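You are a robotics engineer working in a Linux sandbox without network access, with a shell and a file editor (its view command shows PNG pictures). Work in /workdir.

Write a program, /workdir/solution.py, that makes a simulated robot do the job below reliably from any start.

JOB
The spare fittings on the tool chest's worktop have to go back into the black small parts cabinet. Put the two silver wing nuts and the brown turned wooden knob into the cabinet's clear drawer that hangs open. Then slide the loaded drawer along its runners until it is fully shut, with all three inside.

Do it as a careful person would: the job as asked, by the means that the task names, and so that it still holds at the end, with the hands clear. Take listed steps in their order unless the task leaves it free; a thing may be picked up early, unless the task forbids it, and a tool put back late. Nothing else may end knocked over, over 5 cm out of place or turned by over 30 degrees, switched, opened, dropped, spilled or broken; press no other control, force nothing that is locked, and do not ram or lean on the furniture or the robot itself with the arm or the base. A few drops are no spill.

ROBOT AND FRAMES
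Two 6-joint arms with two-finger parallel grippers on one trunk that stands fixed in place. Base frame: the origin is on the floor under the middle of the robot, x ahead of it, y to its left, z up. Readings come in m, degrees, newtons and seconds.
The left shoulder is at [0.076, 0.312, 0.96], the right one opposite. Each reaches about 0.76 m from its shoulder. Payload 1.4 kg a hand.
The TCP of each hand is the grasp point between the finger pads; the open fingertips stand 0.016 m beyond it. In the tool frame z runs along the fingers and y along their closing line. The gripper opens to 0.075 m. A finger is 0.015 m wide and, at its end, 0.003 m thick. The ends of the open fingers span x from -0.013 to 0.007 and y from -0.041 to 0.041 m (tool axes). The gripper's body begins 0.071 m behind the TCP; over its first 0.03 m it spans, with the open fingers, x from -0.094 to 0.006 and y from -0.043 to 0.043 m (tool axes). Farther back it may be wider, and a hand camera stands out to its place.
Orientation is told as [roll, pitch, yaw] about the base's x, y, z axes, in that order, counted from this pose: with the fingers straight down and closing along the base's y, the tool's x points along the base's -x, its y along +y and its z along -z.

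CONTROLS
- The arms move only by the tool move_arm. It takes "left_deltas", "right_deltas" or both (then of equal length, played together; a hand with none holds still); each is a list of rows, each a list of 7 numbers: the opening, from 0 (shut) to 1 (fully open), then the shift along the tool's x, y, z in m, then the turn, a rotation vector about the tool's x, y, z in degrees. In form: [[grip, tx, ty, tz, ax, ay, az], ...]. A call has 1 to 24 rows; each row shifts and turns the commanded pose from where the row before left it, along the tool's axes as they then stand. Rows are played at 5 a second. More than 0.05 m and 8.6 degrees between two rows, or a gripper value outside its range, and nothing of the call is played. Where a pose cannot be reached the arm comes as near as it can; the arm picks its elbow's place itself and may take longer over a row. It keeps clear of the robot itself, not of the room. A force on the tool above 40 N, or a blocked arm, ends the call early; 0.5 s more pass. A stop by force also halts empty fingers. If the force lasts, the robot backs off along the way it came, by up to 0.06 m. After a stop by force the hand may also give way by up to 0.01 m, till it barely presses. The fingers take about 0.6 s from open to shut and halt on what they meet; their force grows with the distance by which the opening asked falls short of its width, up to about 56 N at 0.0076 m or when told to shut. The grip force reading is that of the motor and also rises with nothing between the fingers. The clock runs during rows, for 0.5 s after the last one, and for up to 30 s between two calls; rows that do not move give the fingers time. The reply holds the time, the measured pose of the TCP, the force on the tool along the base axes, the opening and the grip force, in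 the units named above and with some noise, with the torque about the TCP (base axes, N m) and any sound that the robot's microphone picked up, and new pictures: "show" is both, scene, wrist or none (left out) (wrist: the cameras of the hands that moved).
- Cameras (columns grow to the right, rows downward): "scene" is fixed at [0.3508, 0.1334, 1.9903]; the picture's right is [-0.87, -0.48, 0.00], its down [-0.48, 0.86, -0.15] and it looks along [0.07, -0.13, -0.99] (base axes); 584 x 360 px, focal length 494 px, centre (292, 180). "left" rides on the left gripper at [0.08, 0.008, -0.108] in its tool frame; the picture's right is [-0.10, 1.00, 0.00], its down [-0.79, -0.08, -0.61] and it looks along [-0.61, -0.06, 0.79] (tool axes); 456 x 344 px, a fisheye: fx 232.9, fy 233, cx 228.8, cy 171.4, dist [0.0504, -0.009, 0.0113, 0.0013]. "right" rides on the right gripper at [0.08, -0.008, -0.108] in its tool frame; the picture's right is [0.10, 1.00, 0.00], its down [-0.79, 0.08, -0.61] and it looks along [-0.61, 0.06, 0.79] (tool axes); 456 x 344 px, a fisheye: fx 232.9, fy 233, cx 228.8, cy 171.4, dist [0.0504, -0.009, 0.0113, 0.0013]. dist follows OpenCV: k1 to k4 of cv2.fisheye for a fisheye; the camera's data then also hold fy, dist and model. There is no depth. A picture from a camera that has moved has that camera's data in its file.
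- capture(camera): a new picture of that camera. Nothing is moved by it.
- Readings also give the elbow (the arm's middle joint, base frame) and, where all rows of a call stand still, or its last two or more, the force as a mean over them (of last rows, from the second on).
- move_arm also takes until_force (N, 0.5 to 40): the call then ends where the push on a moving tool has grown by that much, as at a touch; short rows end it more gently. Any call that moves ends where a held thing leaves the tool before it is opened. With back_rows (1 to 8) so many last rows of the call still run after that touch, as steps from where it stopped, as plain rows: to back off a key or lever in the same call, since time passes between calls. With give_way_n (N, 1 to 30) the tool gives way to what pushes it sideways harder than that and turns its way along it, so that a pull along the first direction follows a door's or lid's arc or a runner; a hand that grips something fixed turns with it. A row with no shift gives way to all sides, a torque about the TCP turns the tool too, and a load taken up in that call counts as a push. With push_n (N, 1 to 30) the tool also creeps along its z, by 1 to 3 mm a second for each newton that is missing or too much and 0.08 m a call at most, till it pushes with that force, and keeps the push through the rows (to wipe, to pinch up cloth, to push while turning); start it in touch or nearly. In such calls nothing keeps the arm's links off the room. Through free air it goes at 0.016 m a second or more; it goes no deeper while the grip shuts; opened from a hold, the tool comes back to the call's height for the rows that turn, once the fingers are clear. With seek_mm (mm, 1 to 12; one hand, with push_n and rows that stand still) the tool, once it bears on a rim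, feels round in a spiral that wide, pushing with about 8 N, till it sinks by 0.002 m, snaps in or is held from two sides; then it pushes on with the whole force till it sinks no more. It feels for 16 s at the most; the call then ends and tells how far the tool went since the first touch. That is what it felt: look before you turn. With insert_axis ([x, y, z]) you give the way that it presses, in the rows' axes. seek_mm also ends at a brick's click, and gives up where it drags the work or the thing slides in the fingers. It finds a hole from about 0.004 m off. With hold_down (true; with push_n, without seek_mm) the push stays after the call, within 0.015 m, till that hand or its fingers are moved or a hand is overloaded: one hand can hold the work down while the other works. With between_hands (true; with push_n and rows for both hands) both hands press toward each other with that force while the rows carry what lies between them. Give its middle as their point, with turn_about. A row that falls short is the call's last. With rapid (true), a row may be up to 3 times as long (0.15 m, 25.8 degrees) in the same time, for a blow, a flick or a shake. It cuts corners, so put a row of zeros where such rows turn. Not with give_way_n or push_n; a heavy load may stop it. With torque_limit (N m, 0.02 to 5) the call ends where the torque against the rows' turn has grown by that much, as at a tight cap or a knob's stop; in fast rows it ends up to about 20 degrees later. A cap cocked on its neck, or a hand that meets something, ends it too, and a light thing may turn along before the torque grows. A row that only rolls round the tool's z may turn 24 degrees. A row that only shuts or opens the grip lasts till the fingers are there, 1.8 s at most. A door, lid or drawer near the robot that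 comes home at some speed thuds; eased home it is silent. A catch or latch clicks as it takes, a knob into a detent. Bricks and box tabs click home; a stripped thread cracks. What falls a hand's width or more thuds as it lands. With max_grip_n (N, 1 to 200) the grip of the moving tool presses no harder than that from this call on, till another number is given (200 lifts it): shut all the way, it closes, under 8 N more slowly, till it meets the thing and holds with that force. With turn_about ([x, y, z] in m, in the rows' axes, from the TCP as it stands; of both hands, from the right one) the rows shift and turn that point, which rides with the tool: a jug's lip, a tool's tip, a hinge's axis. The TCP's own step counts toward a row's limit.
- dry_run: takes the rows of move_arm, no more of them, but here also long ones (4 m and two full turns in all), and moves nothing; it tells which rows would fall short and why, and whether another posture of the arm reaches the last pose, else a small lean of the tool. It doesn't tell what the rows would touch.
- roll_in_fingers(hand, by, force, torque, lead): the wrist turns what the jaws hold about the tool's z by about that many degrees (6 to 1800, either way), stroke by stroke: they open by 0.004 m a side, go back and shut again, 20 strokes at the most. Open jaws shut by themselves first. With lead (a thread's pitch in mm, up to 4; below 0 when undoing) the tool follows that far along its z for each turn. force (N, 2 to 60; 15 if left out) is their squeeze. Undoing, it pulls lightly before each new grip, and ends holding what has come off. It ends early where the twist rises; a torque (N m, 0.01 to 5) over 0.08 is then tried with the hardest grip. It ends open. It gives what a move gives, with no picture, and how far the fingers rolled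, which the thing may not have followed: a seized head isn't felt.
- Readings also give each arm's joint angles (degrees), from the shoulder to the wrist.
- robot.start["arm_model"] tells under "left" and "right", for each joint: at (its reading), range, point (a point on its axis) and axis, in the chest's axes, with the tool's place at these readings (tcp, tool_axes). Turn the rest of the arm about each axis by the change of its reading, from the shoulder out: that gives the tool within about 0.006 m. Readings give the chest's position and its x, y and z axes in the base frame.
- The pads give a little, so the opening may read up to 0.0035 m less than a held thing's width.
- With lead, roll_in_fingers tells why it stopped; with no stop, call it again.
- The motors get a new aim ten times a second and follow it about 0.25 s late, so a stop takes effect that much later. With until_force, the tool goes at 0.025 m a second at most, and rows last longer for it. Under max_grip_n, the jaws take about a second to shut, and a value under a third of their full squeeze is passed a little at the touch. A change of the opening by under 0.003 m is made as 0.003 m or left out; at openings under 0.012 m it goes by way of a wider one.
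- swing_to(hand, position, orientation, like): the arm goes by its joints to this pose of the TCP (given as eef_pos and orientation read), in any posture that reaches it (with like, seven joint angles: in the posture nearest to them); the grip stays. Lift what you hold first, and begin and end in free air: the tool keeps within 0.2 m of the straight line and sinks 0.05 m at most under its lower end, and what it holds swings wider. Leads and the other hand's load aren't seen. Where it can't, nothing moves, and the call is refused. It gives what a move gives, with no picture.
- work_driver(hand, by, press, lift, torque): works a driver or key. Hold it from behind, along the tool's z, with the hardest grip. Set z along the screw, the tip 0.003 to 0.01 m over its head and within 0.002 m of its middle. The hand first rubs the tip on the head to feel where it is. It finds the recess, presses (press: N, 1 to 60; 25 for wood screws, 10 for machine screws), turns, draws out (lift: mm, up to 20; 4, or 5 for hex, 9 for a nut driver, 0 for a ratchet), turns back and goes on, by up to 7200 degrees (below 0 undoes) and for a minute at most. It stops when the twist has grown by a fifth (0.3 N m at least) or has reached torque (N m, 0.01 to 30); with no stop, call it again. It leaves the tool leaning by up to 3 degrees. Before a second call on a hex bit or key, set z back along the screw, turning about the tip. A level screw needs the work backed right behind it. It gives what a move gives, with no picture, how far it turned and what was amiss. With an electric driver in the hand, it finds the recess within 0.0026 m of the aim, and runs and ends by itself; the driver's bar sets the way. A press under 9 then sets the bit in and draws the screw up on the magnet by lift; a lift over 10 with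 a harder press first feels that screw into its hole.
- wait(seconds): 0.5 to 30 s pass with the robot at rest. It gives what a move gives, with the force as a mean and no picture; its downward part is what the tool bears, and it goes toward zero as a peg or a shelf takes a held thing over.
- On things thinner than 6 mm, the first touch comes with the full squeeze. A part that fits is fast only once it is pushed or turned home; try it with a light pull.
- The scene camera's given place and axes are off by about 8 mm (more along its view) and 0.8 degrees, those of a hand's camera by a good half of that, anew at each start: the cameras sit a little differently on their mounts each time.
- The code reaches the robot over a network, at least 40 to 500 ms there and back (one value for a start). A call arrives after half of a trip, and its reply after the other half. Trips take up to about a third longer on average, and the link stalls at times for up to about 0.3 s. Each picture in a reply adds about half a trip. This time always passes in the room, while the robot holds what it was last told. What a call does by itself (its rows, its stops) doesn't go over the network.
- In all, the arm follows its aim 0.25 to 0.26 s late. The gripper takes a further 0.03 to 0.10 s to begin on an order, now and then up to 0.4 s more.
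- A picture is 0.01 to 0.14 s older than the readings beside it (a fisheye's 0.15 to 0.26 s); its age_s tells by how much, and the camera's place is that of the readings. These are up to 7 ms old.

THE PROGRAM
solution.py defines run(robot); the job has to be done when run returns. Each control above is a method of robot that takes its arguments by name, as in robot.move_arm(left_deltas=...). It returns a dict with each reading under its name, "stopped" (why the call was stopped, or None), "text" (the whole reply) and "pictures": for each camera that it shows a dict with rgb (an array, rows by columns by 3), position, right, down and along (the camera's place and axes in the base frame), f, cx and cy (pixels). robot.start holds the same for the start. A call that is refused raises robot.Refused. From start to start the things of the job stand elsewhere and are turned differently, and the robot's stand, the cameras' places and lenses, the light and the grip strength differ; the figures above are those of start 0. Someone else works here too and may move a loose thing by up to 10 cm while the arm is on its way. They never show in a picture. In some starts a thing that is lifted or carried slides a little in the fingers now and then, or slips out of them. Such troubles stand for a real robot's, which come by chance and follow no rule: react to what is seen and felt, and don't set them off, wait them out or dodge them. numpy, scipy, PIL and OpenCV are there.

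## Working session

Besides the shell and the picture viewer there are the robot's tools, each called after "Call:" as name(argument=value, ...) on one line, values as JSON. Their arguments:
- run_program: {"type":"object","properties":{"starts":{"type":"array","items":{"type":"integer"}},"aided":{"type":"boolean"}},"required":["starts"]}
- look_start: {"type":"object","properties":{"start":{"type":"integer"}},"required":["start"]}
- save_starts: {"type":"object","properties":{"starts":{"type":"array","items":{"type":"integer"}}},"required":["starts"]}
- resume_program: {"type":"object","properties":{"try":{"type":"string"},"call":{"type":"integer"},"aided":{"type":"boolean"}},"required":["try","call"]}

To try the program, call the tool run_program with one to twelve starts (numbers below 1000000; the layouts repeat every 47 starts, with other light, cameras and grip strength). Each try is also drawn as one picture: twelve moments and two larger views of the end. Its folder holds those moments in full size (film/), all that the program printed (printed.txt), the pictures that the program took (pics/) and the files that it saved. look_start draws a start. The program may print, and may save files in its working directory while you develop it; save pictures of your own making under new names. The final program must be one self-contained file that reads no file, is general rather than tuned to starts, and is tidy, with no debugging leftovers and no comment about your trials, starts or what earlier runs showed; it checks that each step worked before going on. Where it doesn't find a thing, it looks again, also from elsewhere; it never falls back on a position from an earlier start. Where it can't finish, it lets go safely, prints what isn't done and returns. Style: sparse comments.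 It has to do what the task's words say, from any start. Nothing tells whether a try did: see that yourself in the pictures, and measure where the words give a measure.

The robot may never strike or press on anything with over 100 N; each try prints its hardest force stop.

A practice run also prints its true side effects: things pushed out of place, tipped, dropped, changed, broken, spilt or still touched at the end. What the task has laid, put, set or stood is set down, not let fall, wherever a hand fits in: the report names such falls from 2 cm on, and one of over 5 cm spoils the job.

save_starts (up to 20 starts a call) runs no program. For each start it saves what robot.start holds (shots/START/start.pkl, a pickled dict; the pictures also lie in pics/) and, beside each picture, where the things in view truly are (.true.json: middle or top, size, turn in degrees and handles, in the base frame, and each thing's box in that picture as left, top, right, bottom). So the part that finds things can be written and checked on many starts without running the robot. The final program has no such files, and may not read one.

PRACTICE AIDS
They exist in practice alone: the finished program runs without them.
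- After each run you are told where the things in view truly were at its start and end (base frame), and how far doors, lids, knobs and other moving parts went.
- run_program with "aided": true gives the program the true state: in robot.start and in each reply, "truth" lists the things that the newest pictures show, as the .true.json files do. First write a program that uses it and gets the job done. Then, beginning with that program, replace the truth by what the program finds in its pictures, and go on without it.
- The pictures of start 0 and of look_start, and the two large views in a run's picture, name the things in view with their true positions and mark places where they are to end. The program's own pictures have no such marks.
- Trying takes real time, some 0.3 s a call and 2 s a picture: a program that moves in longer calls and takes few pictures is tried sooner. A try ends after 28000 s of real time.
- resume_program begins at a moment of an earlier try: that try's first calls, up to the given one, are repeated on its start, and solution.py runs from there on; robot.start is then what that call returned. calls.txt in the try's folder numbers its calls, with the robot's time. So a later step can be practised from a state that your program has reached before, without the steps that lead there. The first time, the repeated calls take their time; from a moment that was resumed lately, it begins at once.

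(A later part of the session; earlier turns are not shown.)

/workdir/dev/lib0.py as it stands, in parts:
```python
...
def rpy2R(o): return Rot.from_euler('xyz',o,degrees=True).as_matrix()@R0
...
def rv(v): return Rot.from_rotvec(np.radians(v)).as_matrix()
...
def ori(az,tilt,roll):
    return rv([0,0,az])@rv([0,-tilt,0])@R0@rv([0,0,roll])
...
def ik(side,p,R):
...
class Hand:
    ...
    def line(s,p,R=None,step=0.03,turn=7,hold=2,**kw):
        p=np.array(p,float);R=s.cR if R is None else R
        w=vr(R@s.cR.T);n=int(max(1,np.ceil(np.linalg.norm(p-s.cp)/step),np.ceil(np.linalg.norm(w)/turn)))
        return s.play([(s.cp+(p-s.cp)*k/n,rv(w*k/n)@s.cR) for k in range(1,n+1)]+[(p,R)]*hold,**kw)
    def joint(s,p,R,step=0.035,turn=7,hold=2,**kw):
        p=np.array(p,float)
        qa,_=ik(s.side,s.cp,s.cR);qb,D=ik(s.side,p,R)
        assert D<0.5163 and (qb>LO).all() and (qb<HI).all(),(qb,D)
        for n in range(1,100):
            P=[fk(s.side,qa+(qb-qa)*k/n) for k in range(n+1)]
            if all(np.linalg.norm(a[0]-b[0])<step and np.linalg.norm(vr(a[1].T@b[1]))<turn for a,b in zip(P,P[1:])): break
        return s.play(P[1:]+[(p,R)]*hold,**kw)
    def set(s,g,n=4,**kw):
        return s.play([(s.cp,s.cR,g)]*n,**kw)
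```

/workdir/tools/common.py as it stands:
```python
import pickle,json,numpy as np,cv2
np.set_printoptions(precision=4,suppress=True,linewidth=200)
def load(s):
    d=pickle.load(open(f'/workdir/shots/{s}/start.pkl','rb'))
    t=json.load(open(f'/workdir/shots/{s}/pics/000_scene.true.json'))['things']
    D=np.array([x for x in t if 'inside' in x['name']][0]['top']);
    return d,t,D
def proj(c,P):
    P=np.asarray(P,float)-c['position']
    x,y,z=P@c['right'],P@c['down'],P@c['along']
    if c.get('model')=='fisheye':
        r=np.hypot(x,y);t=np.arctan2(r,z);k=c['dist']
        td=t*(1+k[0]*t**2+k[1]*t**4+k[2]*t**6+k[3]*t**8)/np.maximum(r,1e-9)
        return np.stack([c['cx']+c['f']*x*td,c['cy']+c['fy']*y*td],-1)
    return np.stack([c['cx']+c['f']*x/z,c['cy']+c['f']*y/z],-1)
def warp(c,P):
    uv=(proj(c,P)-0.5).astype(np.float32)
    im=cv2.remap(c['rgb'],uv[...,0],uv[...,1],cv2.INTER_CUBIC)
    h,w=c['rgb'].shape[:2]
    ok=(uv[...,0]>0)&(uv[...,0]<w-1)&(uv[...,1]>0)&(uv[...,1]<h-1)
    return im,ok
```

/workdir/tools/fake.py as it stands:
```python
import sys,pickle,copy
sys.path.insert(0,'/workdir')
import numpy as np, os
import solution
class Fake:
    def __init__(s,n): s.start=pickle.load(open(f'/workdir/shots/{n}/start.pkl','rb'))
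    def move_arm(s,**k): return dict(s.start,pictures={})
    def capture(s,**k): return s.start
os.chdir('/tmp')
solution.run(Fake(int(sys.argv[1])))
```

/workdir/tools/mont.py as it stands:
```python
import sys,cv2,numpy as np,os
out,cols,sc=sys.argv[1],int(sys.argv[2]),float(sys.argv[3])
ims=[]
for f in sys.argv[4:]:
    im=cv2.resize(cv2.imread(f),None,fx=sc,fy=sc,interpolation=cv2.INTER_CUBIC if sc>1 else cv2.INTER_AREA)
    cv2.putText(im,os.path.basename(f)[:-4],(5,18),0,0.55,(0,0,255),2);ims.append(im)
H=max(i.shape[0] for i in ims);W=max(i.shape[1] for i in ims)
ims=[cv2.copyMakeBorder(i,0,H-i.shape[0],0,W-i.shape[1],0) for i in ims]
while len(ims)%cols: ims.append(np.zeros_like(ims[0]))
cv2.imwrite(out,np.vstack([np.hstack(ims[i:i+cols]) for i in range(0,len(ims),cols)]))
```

View /workdir/v/a.png

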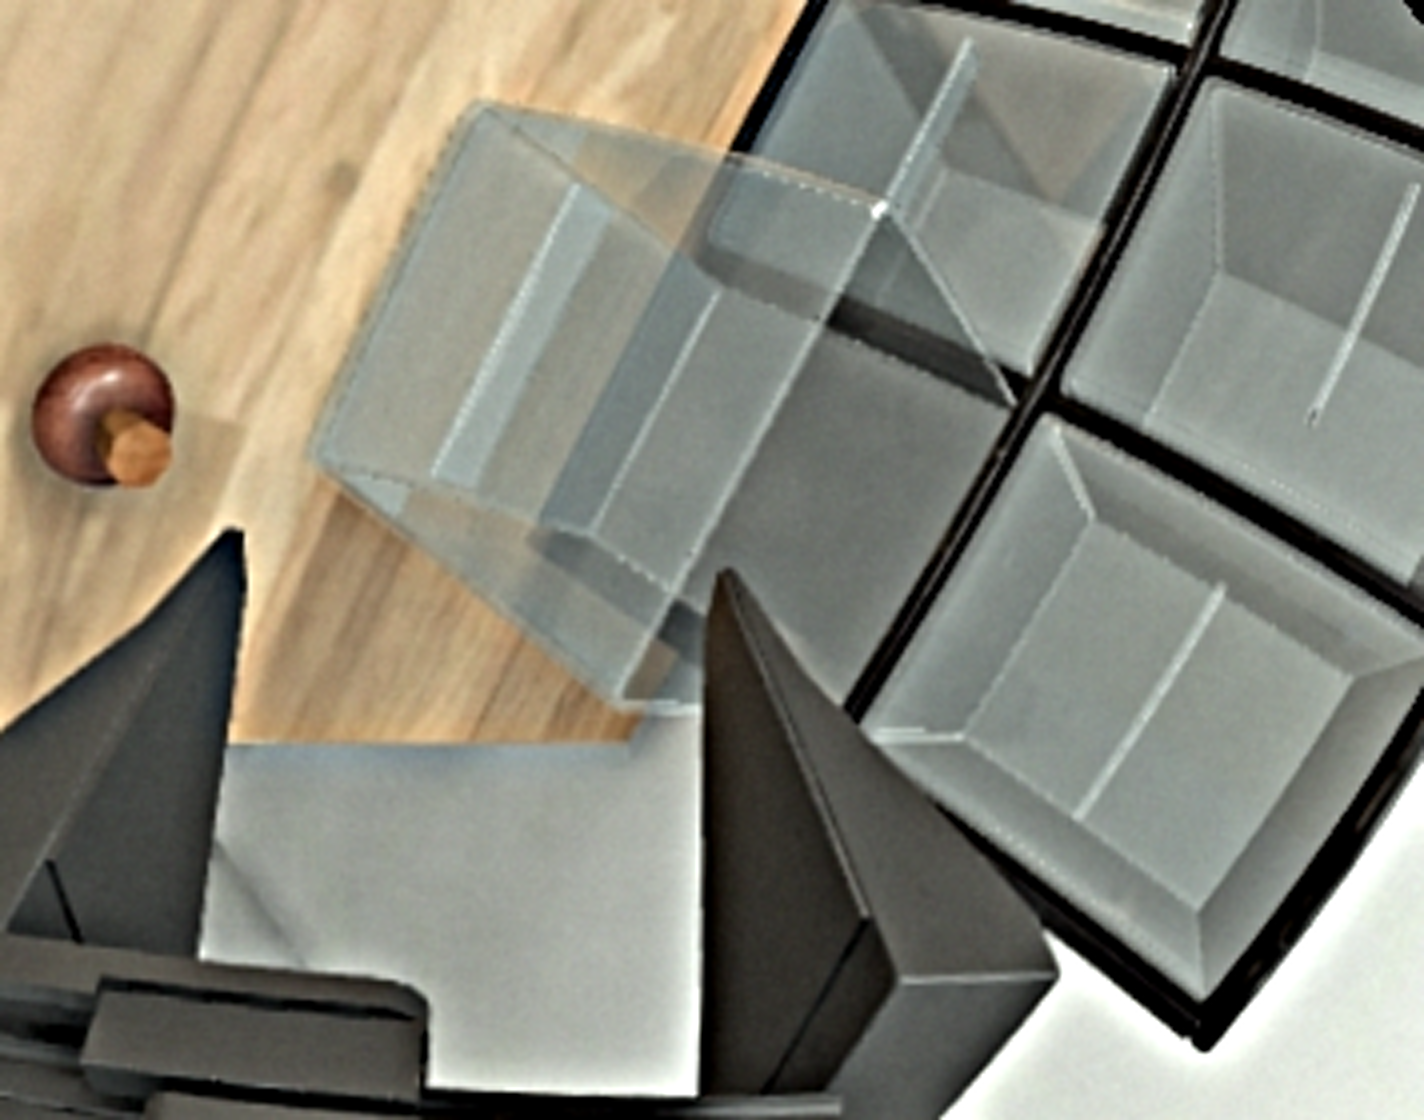

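View /workdir/v/b.png

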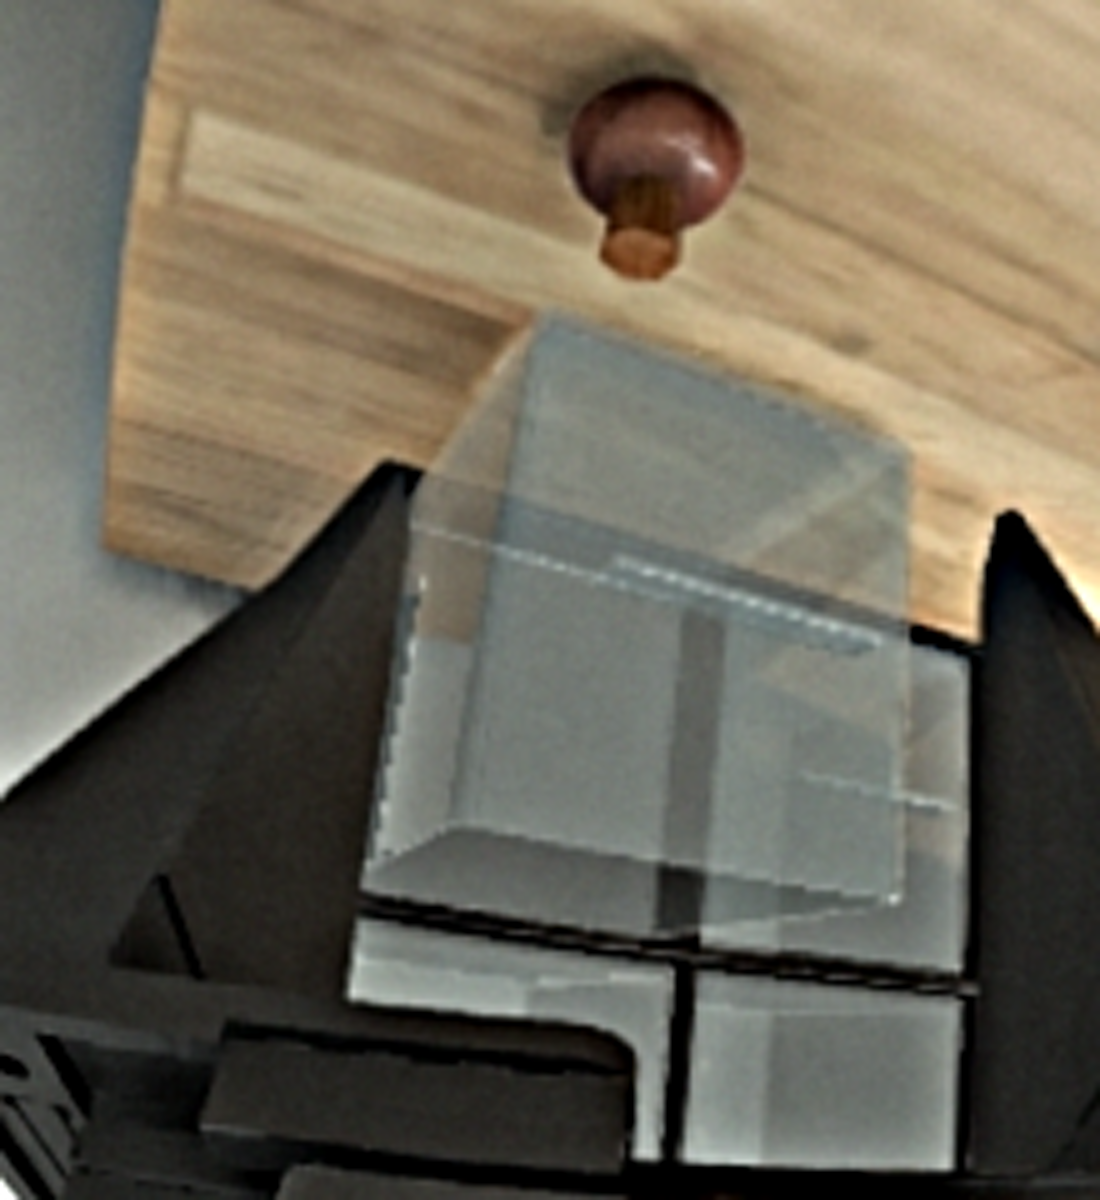

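```bash
cd /workdir; cat > tools/fit1.py <<'E'
import sys;sys.path.insert(0,'tools');sys.path.insert(0,'dev')
from common import *
from lib0 import rv,vr
from scipy.optimize import least_squares
log=pickle.load(open('runs/005_start1/log.pkl','rb'))
cams=[l[4]['pictures']['right'] for l in log if l[0]=='look']
D=np.array([0.717,-0.009,0])
names=['w','xf','zb','zt','xc','zs','ztop','yr','tx','ty','hw','xb']
x0=np.array([0.0595,-0.0745,0.879,1.02,0.05,1.025,1.17,-0.07,0.21,-0.171,0.04,0.0725])
def pts(m):
    w,xf,zb,zt,xc,zs,ztop,yr,tx,ty,hw,xb=m
    return dict(fbl=(xf,w,zb),fbr=(xf,-w,zb),ftl=(xf,w,zt),ftr=(xf,-w,zt),j1=(xc,0.0645,zs),j2=(xc,0.1935,zs),ctr=(xc,yr,ztop),tc=(tx,ty,0.87),k=(0.577-0.717,-0.061,0.909),hl=(-0.087,hw,0.951),hr=(-0.087,-hw,0.951),bl=(xb,0.0575,0.882),br=(xb,-0.0575,0.882))
o9=dict(fbl=(478,100),fbr=(312,460),ftl=(884,204),ftr=(618,703),j1=(1040,392),j2=(1196,62),ctr=(1208,1050),tc=(632,743),k=(138,453),hl=(577,186),hr=(433,475),bl=(722,288),br=(592,535))
o8=dict(fbr=(540,314),fbl=(912,452),ftl=(900,903),ftr=(447,824),j1=(686,956),j2=(975,990),tc=(103,548),k=(641,252))
obs=[(cams[2],{k:np.array(v)/4+[100,0] for k,v in o9.items()}),(cams[1],{k:np.array(v)/5+[80,40] for k,v in o8.items()})]
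def mv(c,e):
    R=rv(e[3:]);c=dict(c);c['position']=c['position']+e[:3]
    for k in('right','down','along'):c[k]=R@c[k]
    return c
def res(x):
    P=pts(x[:12]);r=[]
    for i,(c,o) in enumerate(obs):
        c2=mv(c,x[12+6*i:18+6*i])
        for k,uv in o.items(): r+=list(proj(c2,np.array(P[k])+D)-uv)
    r+=list((x[:12]-x0)/np.array([0.002,0.002,0.002,.05,.003,.05,.05,.01,.03,.01,.02,.002]))
    return np.array(r)
s=least_squares(res,np.r_[x0,np.zeros(12)],x_scale=np.r_[[.01]*12,[.01]*3,[1]*3,[.01]*3,[1]*3])
print(dict(zip(names,np.round(s.x[:12],4).tolist())));print(s.x[12:].reshape(2,6));print(np.round(s.fun,1))
for i,(tag,l) in enumerate([l[:1]+(l,) for l in log if l[0]=='look'][2:0:-1]):
    e=s.x[12+6*i:18+6*i];c=obs[i][0];tcp=np.array(l[4]['right_eef_pos'])
    print('tcp err',e[:3]+c['position']+rv(e[3:])@(tcp-c['position'])-tcp, 'rot in tool',l[3].T@e[3:])
E
python3 tools/fit1.py
```

```text
{'w': 0.0596, 'xf': -0.0713, 'zb': 0.8804, 'zt': 1.0151, 'xc': 0.0524, 'zs': 1.0227, 'ztop': 1.1732, 'yr': -0.0691, 'tx': 0.2185, 'ty': -0.1709, 'hw': 0.0378, 'xb': 0.073}
[[ 0.0059 -0.0017  0.005  -2.0637  2.8019  0.7735]
 [-0.0016  0.0042  0.0063 -2.5679  1.7976  0.5299]]
[ 0.3  0.3 -0.5  0.2  0.4 -0.4 -0.8  0.  -0.6 -0.2  0.5 -0.4 -0.   0.   0.   0.   0.5 -0.1  0.1  0.1  0.5  0.2 -0.3  0.1 -0.1  0.1  0.3 -0.7 -0.1  0.1 -0.7  0.3  1.   0.2  1.   0.3 -0.8  0.2  0.
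 -0.1 -0.8 -0.3  0.1  1.6  0.7 -0.1  0.8 -0.   0.1  0.1  0.3  0.  -0.1  0.2]
tcp err [ 0.0028 -0.0029  0.0014] rot in tool [ 3.4115  0.0076 -1.034 ]
tcp err [-0.0036  0.0032  0.0001] rot in tool [ 0.9802  2.7144 -1.3332]
```

```bash
cd /workdir; cat > tools/grip1.py <<'E'
import sys;sys.path.insert(0,'tools');sys.path.insert(0,'dev')
from common import *
from lib0 import *
log=pickle.load(open('runs/005_start1/log.pkl','rb'))
views=[l[4] for l in log if l[0]=='view']
res=0.0005
out=[]
for i,ax,off in [(0,0,-0.03),(6,0,0),(2,1,-0.07),(4,1,0),(5,1,0)]:
    r=views[i];c=r['pictures']['left'];p=np.array(r['right_eef_pos']);R=rpy2R(r['right_orientation'])
    a=np.arange(-0.13,0.13,res) if ax==0 else np.arange(-0.09,0.09,res);z=np.arange(-0.24,0.05,res)
    Z,A=np.meshgrid(z,a,indexing='ij')
    T=np.stack([A,A*0-off,Z],-1) if ax==0 else np.stack([A*0+off,A,Z],-1)
    im,ok=warp(c,T@R.T+p);im=(255*(im[:,:,::-1]/255.)**0.5).astype(np.uint8).copy()
    for k,v in enumerate(z):
        if abs(v*50-round(v*50))<1e-6: im[k,::4]=(0,0,255);cv2.putText(im,f'{v:.2f}',(0,k),0,0.35,(0,0,255))
    for k,v in enumerate(a):
        if abs(v*50-round(v*50))<1e-6: im[::4,k]=(0,0,255);cv2.putText(im,f'{v:.2f}',(k-12,10),0,0.35,(0,0,255))
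    out.append(im)
a=np.hstack(out[:2]);b=np.hstack(out[2:]);a=cv2.copyMakeBorder(a,0,0,0,b.shape[1]-a.shape[1],0)
cv2.imwrite('v/a.png',np.vstack([a,b]))
E
python3 tools/grip1.py
```

```text
(no output)
```

View /workdir/v/a.png

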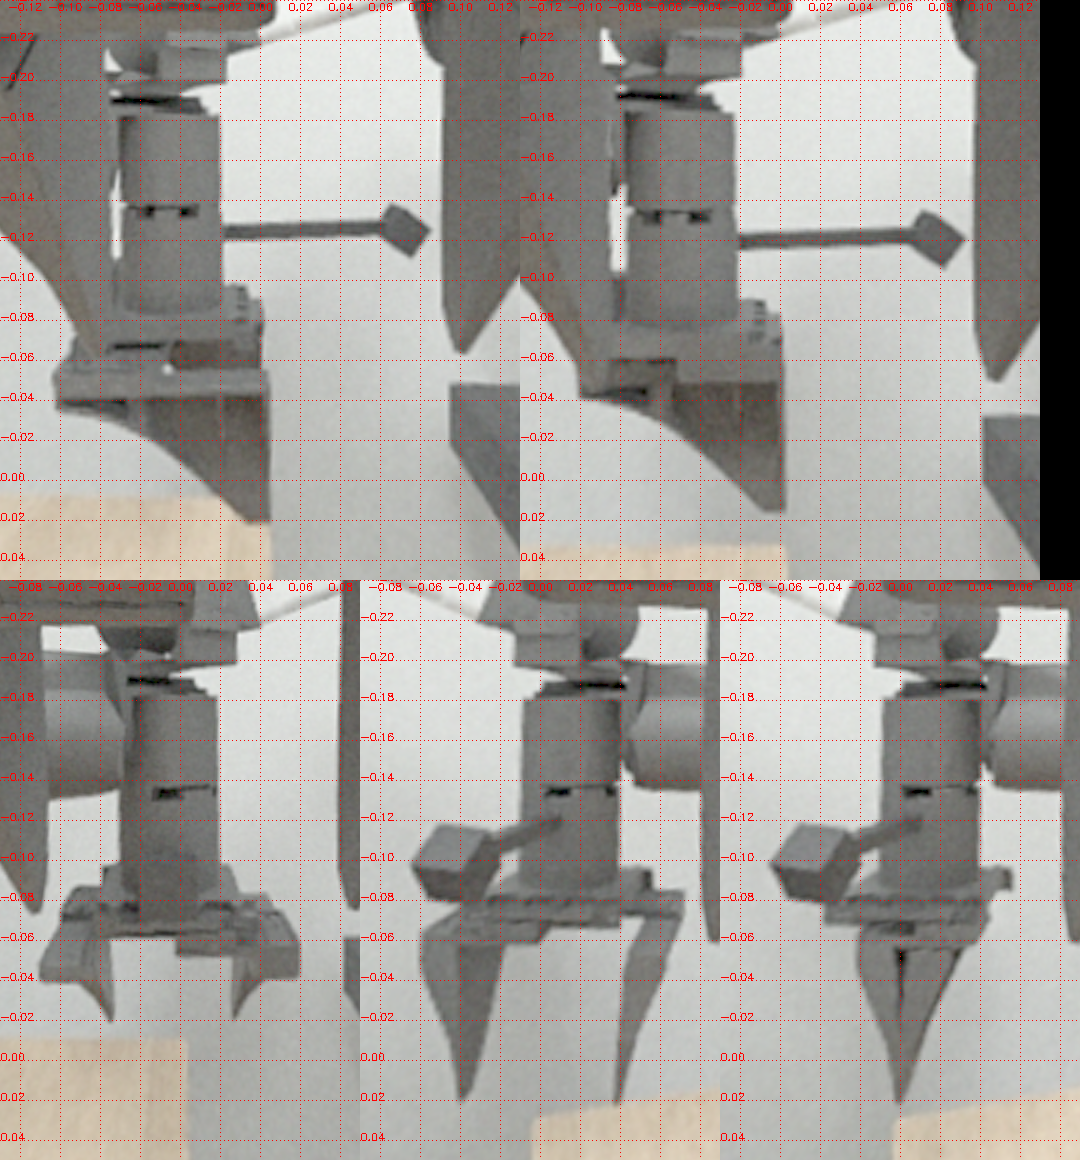

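```bash
cd /workdir; cat > dev/e2.py <<'E'
def run(robot):
    log=[]
    L,H=Hand(robot,'left',log),Hand(robot,'right',log)
    T=robot.start['truth']
    K=np.array([t for t in T if 'knob' in t['name']][0]['centre'])
    D=np.array([t for t in T if 'inside' in t['name']][0]['top'])
    try:
        H.line([0.36,-0.3,1.0],ori(0,15,0),tag='up')
        az=np.degrees(np.arctan2(K[1]+0.3,K[0]-0.06))
        R=ori(az,30,0)
        g=np.array([K[0],K[1],0.903])
        H.joint(g-0.09*R[:,2],R,tag='pre',show='wrist')
        H.set(0.6,2)
        H.line(g-0.04*R[:,2],R,step=0.015,tag='pre2',show='wrist')
        H.line(g,R,step=0.01,tag='at',show='wrist')
        H.set(0,5,tag='shut',show='wrist')
        H.line(g+[0,0,0.05],R,step=0.015,tag='lift',show='wrist')
        p=np.array([D[0]-0.0725+0.04,D[1]-0.015,1.06])
        az=np.degrees(np.arctan2(p[1]+0.3,p[0]-0.06))
        H.joint([0.5,-0.05,1.08],ori(az,45,0),tag='high',show='wrist')
        H.joint(p+[0,0,0.02],ori(az,66,0),tag='over',show='both')
        H.joint(p-[0,0,0.045],ori(az,61,0),step=0.01,tag='in',show='both')
        H.set(0.6,4,tag='open',show='both')
        H.joint(p+[0,0,0.02],ori(az,66,0),step=0.02,tag='over',show='wrist')
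        H.joint([0.5,-0.1,1.08],ori(az,45,0),tag='high',show='wrist')
        H.set(0,4)
        y=D[1]-0.02
        p=np.array([D[0]-0.0745-0.04,y,0.99]);az=np.degrees(np.arctan2(p[1]+0.3,p[0]-0.06))
        H.joint(p,ori(az,68,0),tag='front',show='wrist')
        for k in range(1,8):
            p2=p+[0.021*k,0,0];az=np.degrees(np.arctan2(p2[1]+0.3,p2[0]-0.06))
            H.joint(p2,ori(az,68+2.2*k,0),step=0.005,tag='push',show='wrist')
        H.joint(p,ori(az,68,0),tag='front',show='both')
    finally:
        pickle.dump(log,open('log.pkl','wb'))
E
cat dev/lib0.py dev/e2.py > solution.py
sed -i "s#def __init__(s,n): s.start=.*#def __init__(s,n): s.start=pickle.load(open(f'/workdir/shots/{n}/start.pkl','rb'));s.start['truth']=__import__('json').load(open(f'/workdir/shots/{n}/pics/000_scene.true.json'))['things']#" tools/fake.py;  python3 tools/fake.py 3 2>&1 | cut -c1-120 | tail -4
```

```text
  File "/workdir/solution.py", line 64, in joint
    assert D<0.5163 and (qb>LO).all() and (qb<HI).all(),(qb,D)
           ^^^^^^^^^^^^^^^^^^^^^^^^^^^^^^^^^^^^^^^^^^^^
AssertionError: (array([23.8432, 60.78  , 13.77  , 39.45  , 90.    ,  0.    ]), np.float64(0.5283774462649832))
```

```bash
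cd /workdir; cat >> dev/lib0.py <<'E'
def steep(side,p,roll=0,Dmax=0.505,t0=0):
    p=np.array(p,float);az=np.degrees(np.arctan2(p[1]-(0.3 if side=='left' else -0.3),p[0]-0.06))
    for t in np.arange(t0,110,0.5):
        R=ori(az,t,roll);q,D=ik(side,p,R)
        if D<Dmax and q[3]<84: print('tilt',t);return p,R
    raise Exception(f'no reach {p}')
E
python3 - <<'E'
import re
s=open('/workdir/dev/e2.py').read()
s=s.replace("p+[0,0,0.02],ori(az,66,0)","*steep('right',p+[0,0,0.0])").replace("p-[0,0,0.045],ori(az,61,0)","*steep('right',p-[0,0,0.045])").replace("p2,ori(az,68+2.2*k,0)","*steep('right',p2,t0=68)")
s=s.replace("D[1]-0.02\n","D[1]-0.03\n").replace("y,0.99]","y,0.97]")
open('/workdir/dev/e2.py','w').write(s)
E
cat dev/lib0.py dev/e2.py > solution.py; python3 tools/fake.py 3 2>&1 | cut -c1-120 | grep -v "^[a-z0-9]* right"
```

```text
tilt 70.0
tilt 65.0
tilt 70.0
tilt 68.0
tilt 68.0
tilt 68.0
tilt 68.0
tilt 68.0
tilt 70.0
tilt 77.0
```

Call:
run_program(starts=[3], aided=true)

```text
start 3: the program ran to its end; ended at 50 s after 23 calls; force stops 0; side effects: none; picture: runs/006_start3/film.png
truly, at the start (base frame, m): wing nut middle [0.597, 0.238, 0.88], turned -89.0 degrees; bottom right small parts cabinet drawer inside top [0.717, -0.009, 0.882], turned -90.0 degrees; wing nut middle [0.449, 0.215, 0.88], turned 167.0 degrees; turned wooden knob middle [0.476, 0.035, 0.889], turned 103.0 degrees; bottom right small parts cabinet drawer middle [0.716, -0.009, 0.93], slid to 0.1248 (shut 0.0, open 0.125); ruler middle [0.28, 0.52, 0.851], turned 0.0 degrees; wax tin lid middle [0.42, 0.63, 0.881], turned -90.0 degrees; wax tin middle [0.42, 0.63, 0.866], turned -90.0 degrees; top tool chest drawer middle [0.576, 0.12, 0.744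], slid to 0.0 (shut 0.0, open 0.445); second tool chest drawer middle [0.576, 0.12, 0.609], slid to 0.0 (shut 0.0, open 0.445)
truly, at the end (base frame, m): wing nut middle [0.597, 0.238, 0.88], turned -89.0 degrees; wing nut middle [0.449, 0.215, 0.88], turned 167.0 degrees; turned wooden knob middle [0.876, 0.02, 0.897], turned 138.0 degrees; bottom right small parts cabinet drawer middle [0.83, -0.009, 0.93], slid to 0.0104 (shut 0.0, open 0.125); ruler middle [0.28, 0.52, 0.851], turned 0.0 degrees; top tool chest drawer middle [0.576, 0.12, 0.744], slid to 0.0 (shut 0.0, open 0.445); top right small parts cabinet drawer middle [0.84, -0.009, 1.076], slid to 0.0 (shut 0.0, open 0.125); bottom middle small parts cabinet drawer middle [0.84, 0.12, 0.93], slid to 0.0 (shut 0.0, open 0.125); top middle small parts cabinet drawer middle [0.84, 0.12, 1.076], slid to 0.0 (shut 0.0, open 0.125); wax tin lid middle [0.42, 0.63, 0.881], turned -90.0 degrees; wax tin middle [0.42, 0.63, 0.866], turned -90.0 degrees; bottom left small parts cabinet drawer middle [0.84, 0.249, 0.93], slid to 0.0 (shut 0.0, open 0.125); second tool chest drawer middle [0.576, 0.12, 0.609], slid to 0.0 (shut 0.0, open 0.445); top left small parts cabinet drawer middle [0.84, 0.249, 1.076], slid to 0.0 (shut 0.0, open 0.125)
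truly, parts that move: bottom right small parts cabinet drawer slides from 0 (shut) to 125 (open) mm: 124.8 at the start, 4.1 to 124.8 on the way, 10.4 at the end; top tool chest drawer slides from 0 (shut) to 445 (open) mm: 0 at the start, 0 to 0 on the way, 0 at the end; second tool chest drawer slides from 0 (shut) to 445 (open) mm: 0 at the start, 0 to 0 on the way, 0 at the end; top right small parts cabinet drawer slides from 0 (shut) to 125 (open) mm: 0 at the start, 0 to 0 on the way, 0 at the end; bottom middle small parts cabinet drawer slides from 0 (shut) to 125 (open) mm: 0 at the start, 0 to 0 on the way, 0 at the end; top middle small parts cabinet drawer slides from 0 (shut) to 125 (open) mm: 0 at the start, 0 to 0 on the way, 0 at the end; bottom left small parts cabinet drawer slides from 0 (shut) to 125 (open) mm: 0 at the start, 0 to 0 on the way, 0 at the end; top left small parts cabinet drawer slides from 0 (shut) to 125 (open) mm: 0 at the start, 0 to 0 on the way, 0 at the end
492  1.0723] err [-1.2  0.8 -7.7] rot [-0.5  1.   0.5] F [6.3 3.4 3. ] gap 0.0148 q [30.9 24.7 61.5 50.1 94.6  4.7]  
tilt 70.0
over right t 19.3 p [ 0.6811 -0.025   1.061 ] err [-3.4 -1.   1. ] rot [-0.   0.6 -0.4] F [-7.5 -1.9 -2.4] gap 0.0148 q [24.  50.9 39.  20.7 90.4  0.4]  
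tilt 65.0
in right t 21.6 p [ 0.6834 -0.0234  1.0221] err [-1.1  0.6  7.1] rot [ 0.3 -0.7  0.1] F [0.5 0.2 1.3] gap 0.0152 q [23.9 53.6 40.2 20.5 90.   0. ]  
open right t 23.5 p [ 0.683  -0.0239  1.0188] err [-1.5  0.1  3.8] rot [ 0.1 -0.3  0.1] F [-6.2 -2.7 -2.2] gap 0.0451 q [23.9 53.8 40.1 20.8 90.   0. ]  
tilt 70.0
over right t 25.4 p [ 0.6847 -0.0231  1.044 ] err [  0.2   0.9 -16. ] rot [-0.7  1.4  0.1] F [ 4.1  2.4 -0.5] gap 0.0451 q [23.9 52.4 39.4 19.7 90.  -0.1]  
high right t 28.0 p [ 0.5049 -0.0992  1.0777] err [ 4.9  0.8 -2.3] rot [ 0.2  0.2 -0. ] F [-1.6 -0.7 -2.6] gap 0.0451 q [24.3 19.3 68.4 47.5 90.2  0.5]  
 right t 30.0 p [ 0.5039 -0.0996  1.0769] err [ 3.9  0.4 -3.1] rot [ 0.   0.3 -0. ] F [2.9 1.7 2.2] gap 0.0 q [24.4 19.2 68.5 47.7 90.3  0.5]  
front right t 32.3 p [ 0.6034 -0.0404  0.9789] err [ 0.9 -1.4  8.9] rot [ 0.6 -0.5 -0.2] F [-0.3  0.3  2.3] gap 0.0 q [ 25.5  30.7  91.5 -10.9  89.9   0.3]  
tilt 68.0
push right t 34.5 p [ 0.6222 -0.0384  0.9748] err [-1.3  0.6  4.8] rot [ 0.4 -0.6  0.2] F [-5.7 -2.8 -0.6] gap 0.0 q [24.9 34.8 85.9 -9.4 89.8  0.1]  
tilt 68.0
push right t 36.7 p [ 0.6417 -0.0371  0.9755] err [-2.8  1.9  5.5] rot [ 0.5 -0.7  0.3] F [-6.3 -0.8 -0.9] gap 0.0 q [24.3 38.8 79.2 -6.9 89.9  0.1]  
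tilt 68.0
push right t 38.9 p [ 0.6623 -0.0365  0.976 ] err [-3.2  2.5  6. ] rot [ 0.5 -0.6  0.4] F [-5.7 -1.8 -0.4] gap 0.0 q [23.6 43.5 71.3 -3.5 89.8  0.1]  
tilt 68.0
push right t 41.1 p [ 0.6832 -0.0362  0.976 ] err [-3.3  2.8  6. ] rot [ 0.4 -0.5  0.4] F [-6.7 -2.4 -0.4] gap 0.0 q [22.9 48.7 61.7  0.9 89.7  0.1]  
tilt 68.0
push right t 43.2 p [ 0.7048 -0.0359  0.976 ] err [-2.7  3.1  6. ] rot [ 0.5 -0.5  0.6] F [-8.  -3.2 -0.5] gap 0.0 q [22.2 55.3 49.8  6.3 89.6  0.1]  
tilt 70.0
push right t 45.4 p [ 0.7243 -0.0363  0.9755] err [-4.2  2.7  5.5] rot [ 0.2 -0.   0.4] F [-9.4 -3.2 -1.6] gap 0.0 q [21.6 61.4 39.5  9.  89.7  0.1]  
tilt 77.0
push right t 47.6 p [ 0.7467 -0.0365  0.9745] err [-2.8  2.5  4.5] rot [-0.   0.5  0.4] F [-8.6 -2.6 -0.7] gap 0.0 q [20.9 65.3 37.7  0.5 89.7  0.1]  
front right t 49.9 p [ 0.6023 -0.0406  0.9619] err [-0.2 -1.6 -8.1] rot [-0.4  0.6  0.4] F [5.  2.9 0.2] gap 0.0 q [ 26.9  32.2  91.9 -11.4  95.4   2.1]
```

```bash
cd /workdir; P=runs/006_start3/pics; cut -c1-170 runs/006_start3/printed.txt | head -9; ls $P/*right.png | xargs -n1 basename | tr '\n' ' '; F=($(ls $P/*right.png)); python3 tools/mont.py v/a.png 4 1 ${F[@]:1:12} ${F[@]: -4}
```

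```text
up right t 2.0 p [ 0.3601 -0.299   0.9967] err [ 0.1  1.  -3.3] rot [0.1 0.4 0.2] F [ 0.5  0.  -0.9] gap 0.0751 q [ 0.1  2.3 97.7 65.4 89.9  0. ]  
pre right t 5.3 p [0.4377 0.005  0.9824] err [-3.2515 -1.7758  1.4577] rot [-0.1  0.3  0.1] F [-3.2 -2.9 -0.9] gap 0.0751 q [38.8 30.4 67.6 52.4 89.8  0. ]  
 right t 6.7 p [0.4388 0.0051 0.983 ] err [-2.1515 -1.6758  2.0577] rot [ 0.1  0.1 -0. ] F [-0.5  0.2  0.7] gap 0.0451 q [38.8 30.4 67.6 52.1 89.8  0. ]  
pre2 right t 8.6 p [0.458  0.021  0.9411] err [-2.4229 -1.4559  3.459 ] rot [ 0.2  0.  -0. ] F [-3.3 -1.1 -0.4] gap 0.0451 q [38.8 36.4 67.7 45.8 89.8  0.1]  
at right t 10.6 p [0.4732 0.0338 0.9058] err [-2.8 -1.2  2.8] rot [ 0.1  0.1 -0. ] F [-3.7 -2.7 -0.1] gap 0.0451 q [38.9 42.3 65.9 41.9 89.8  0.1]  
shut right t 12.6 p [0.4781 0.0378 0.9146] err [ 2.1  2.8 11.6] rot [ 1.2 -1.   0.1] F [-1.4  0.   2.1] gap 0.0148 q [38.8 42.3 64.4 41.8 89.7  0.1]  
lift right t 14.5 p [0.4754 0.0345 0.9561] err [-0.6 -0.5  3.1] rot [ 0.6 -0.2  0.1] F [-3.9 -2.7 -1.1] gap 0.0148 q [38.7 42.8 53.7 53.  89.7  0.1]  
high right t 16.7 p [ 0.4988 -0.0492  1.0723] err [-1.2  0.8 -7.7] rot [-0.5  1.   0.5] F [6.3 3.4 3. ] gap 0.0148 q [30.9 24.7 61.5 50.1 94.6  4.7]  
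tilt 70.0
000_right.png 002_right.png 005_right.png 006_right.png 008_right.png 009_right.png 010_right.png 012_right.png 013_right.png 014_right.png 015_right.png 016_right.png 019_right.png 020_right.png 021_right.png 023_right.png 024_right.png 025_right.png 027_right.png 028_right.png 029_right.png 
```

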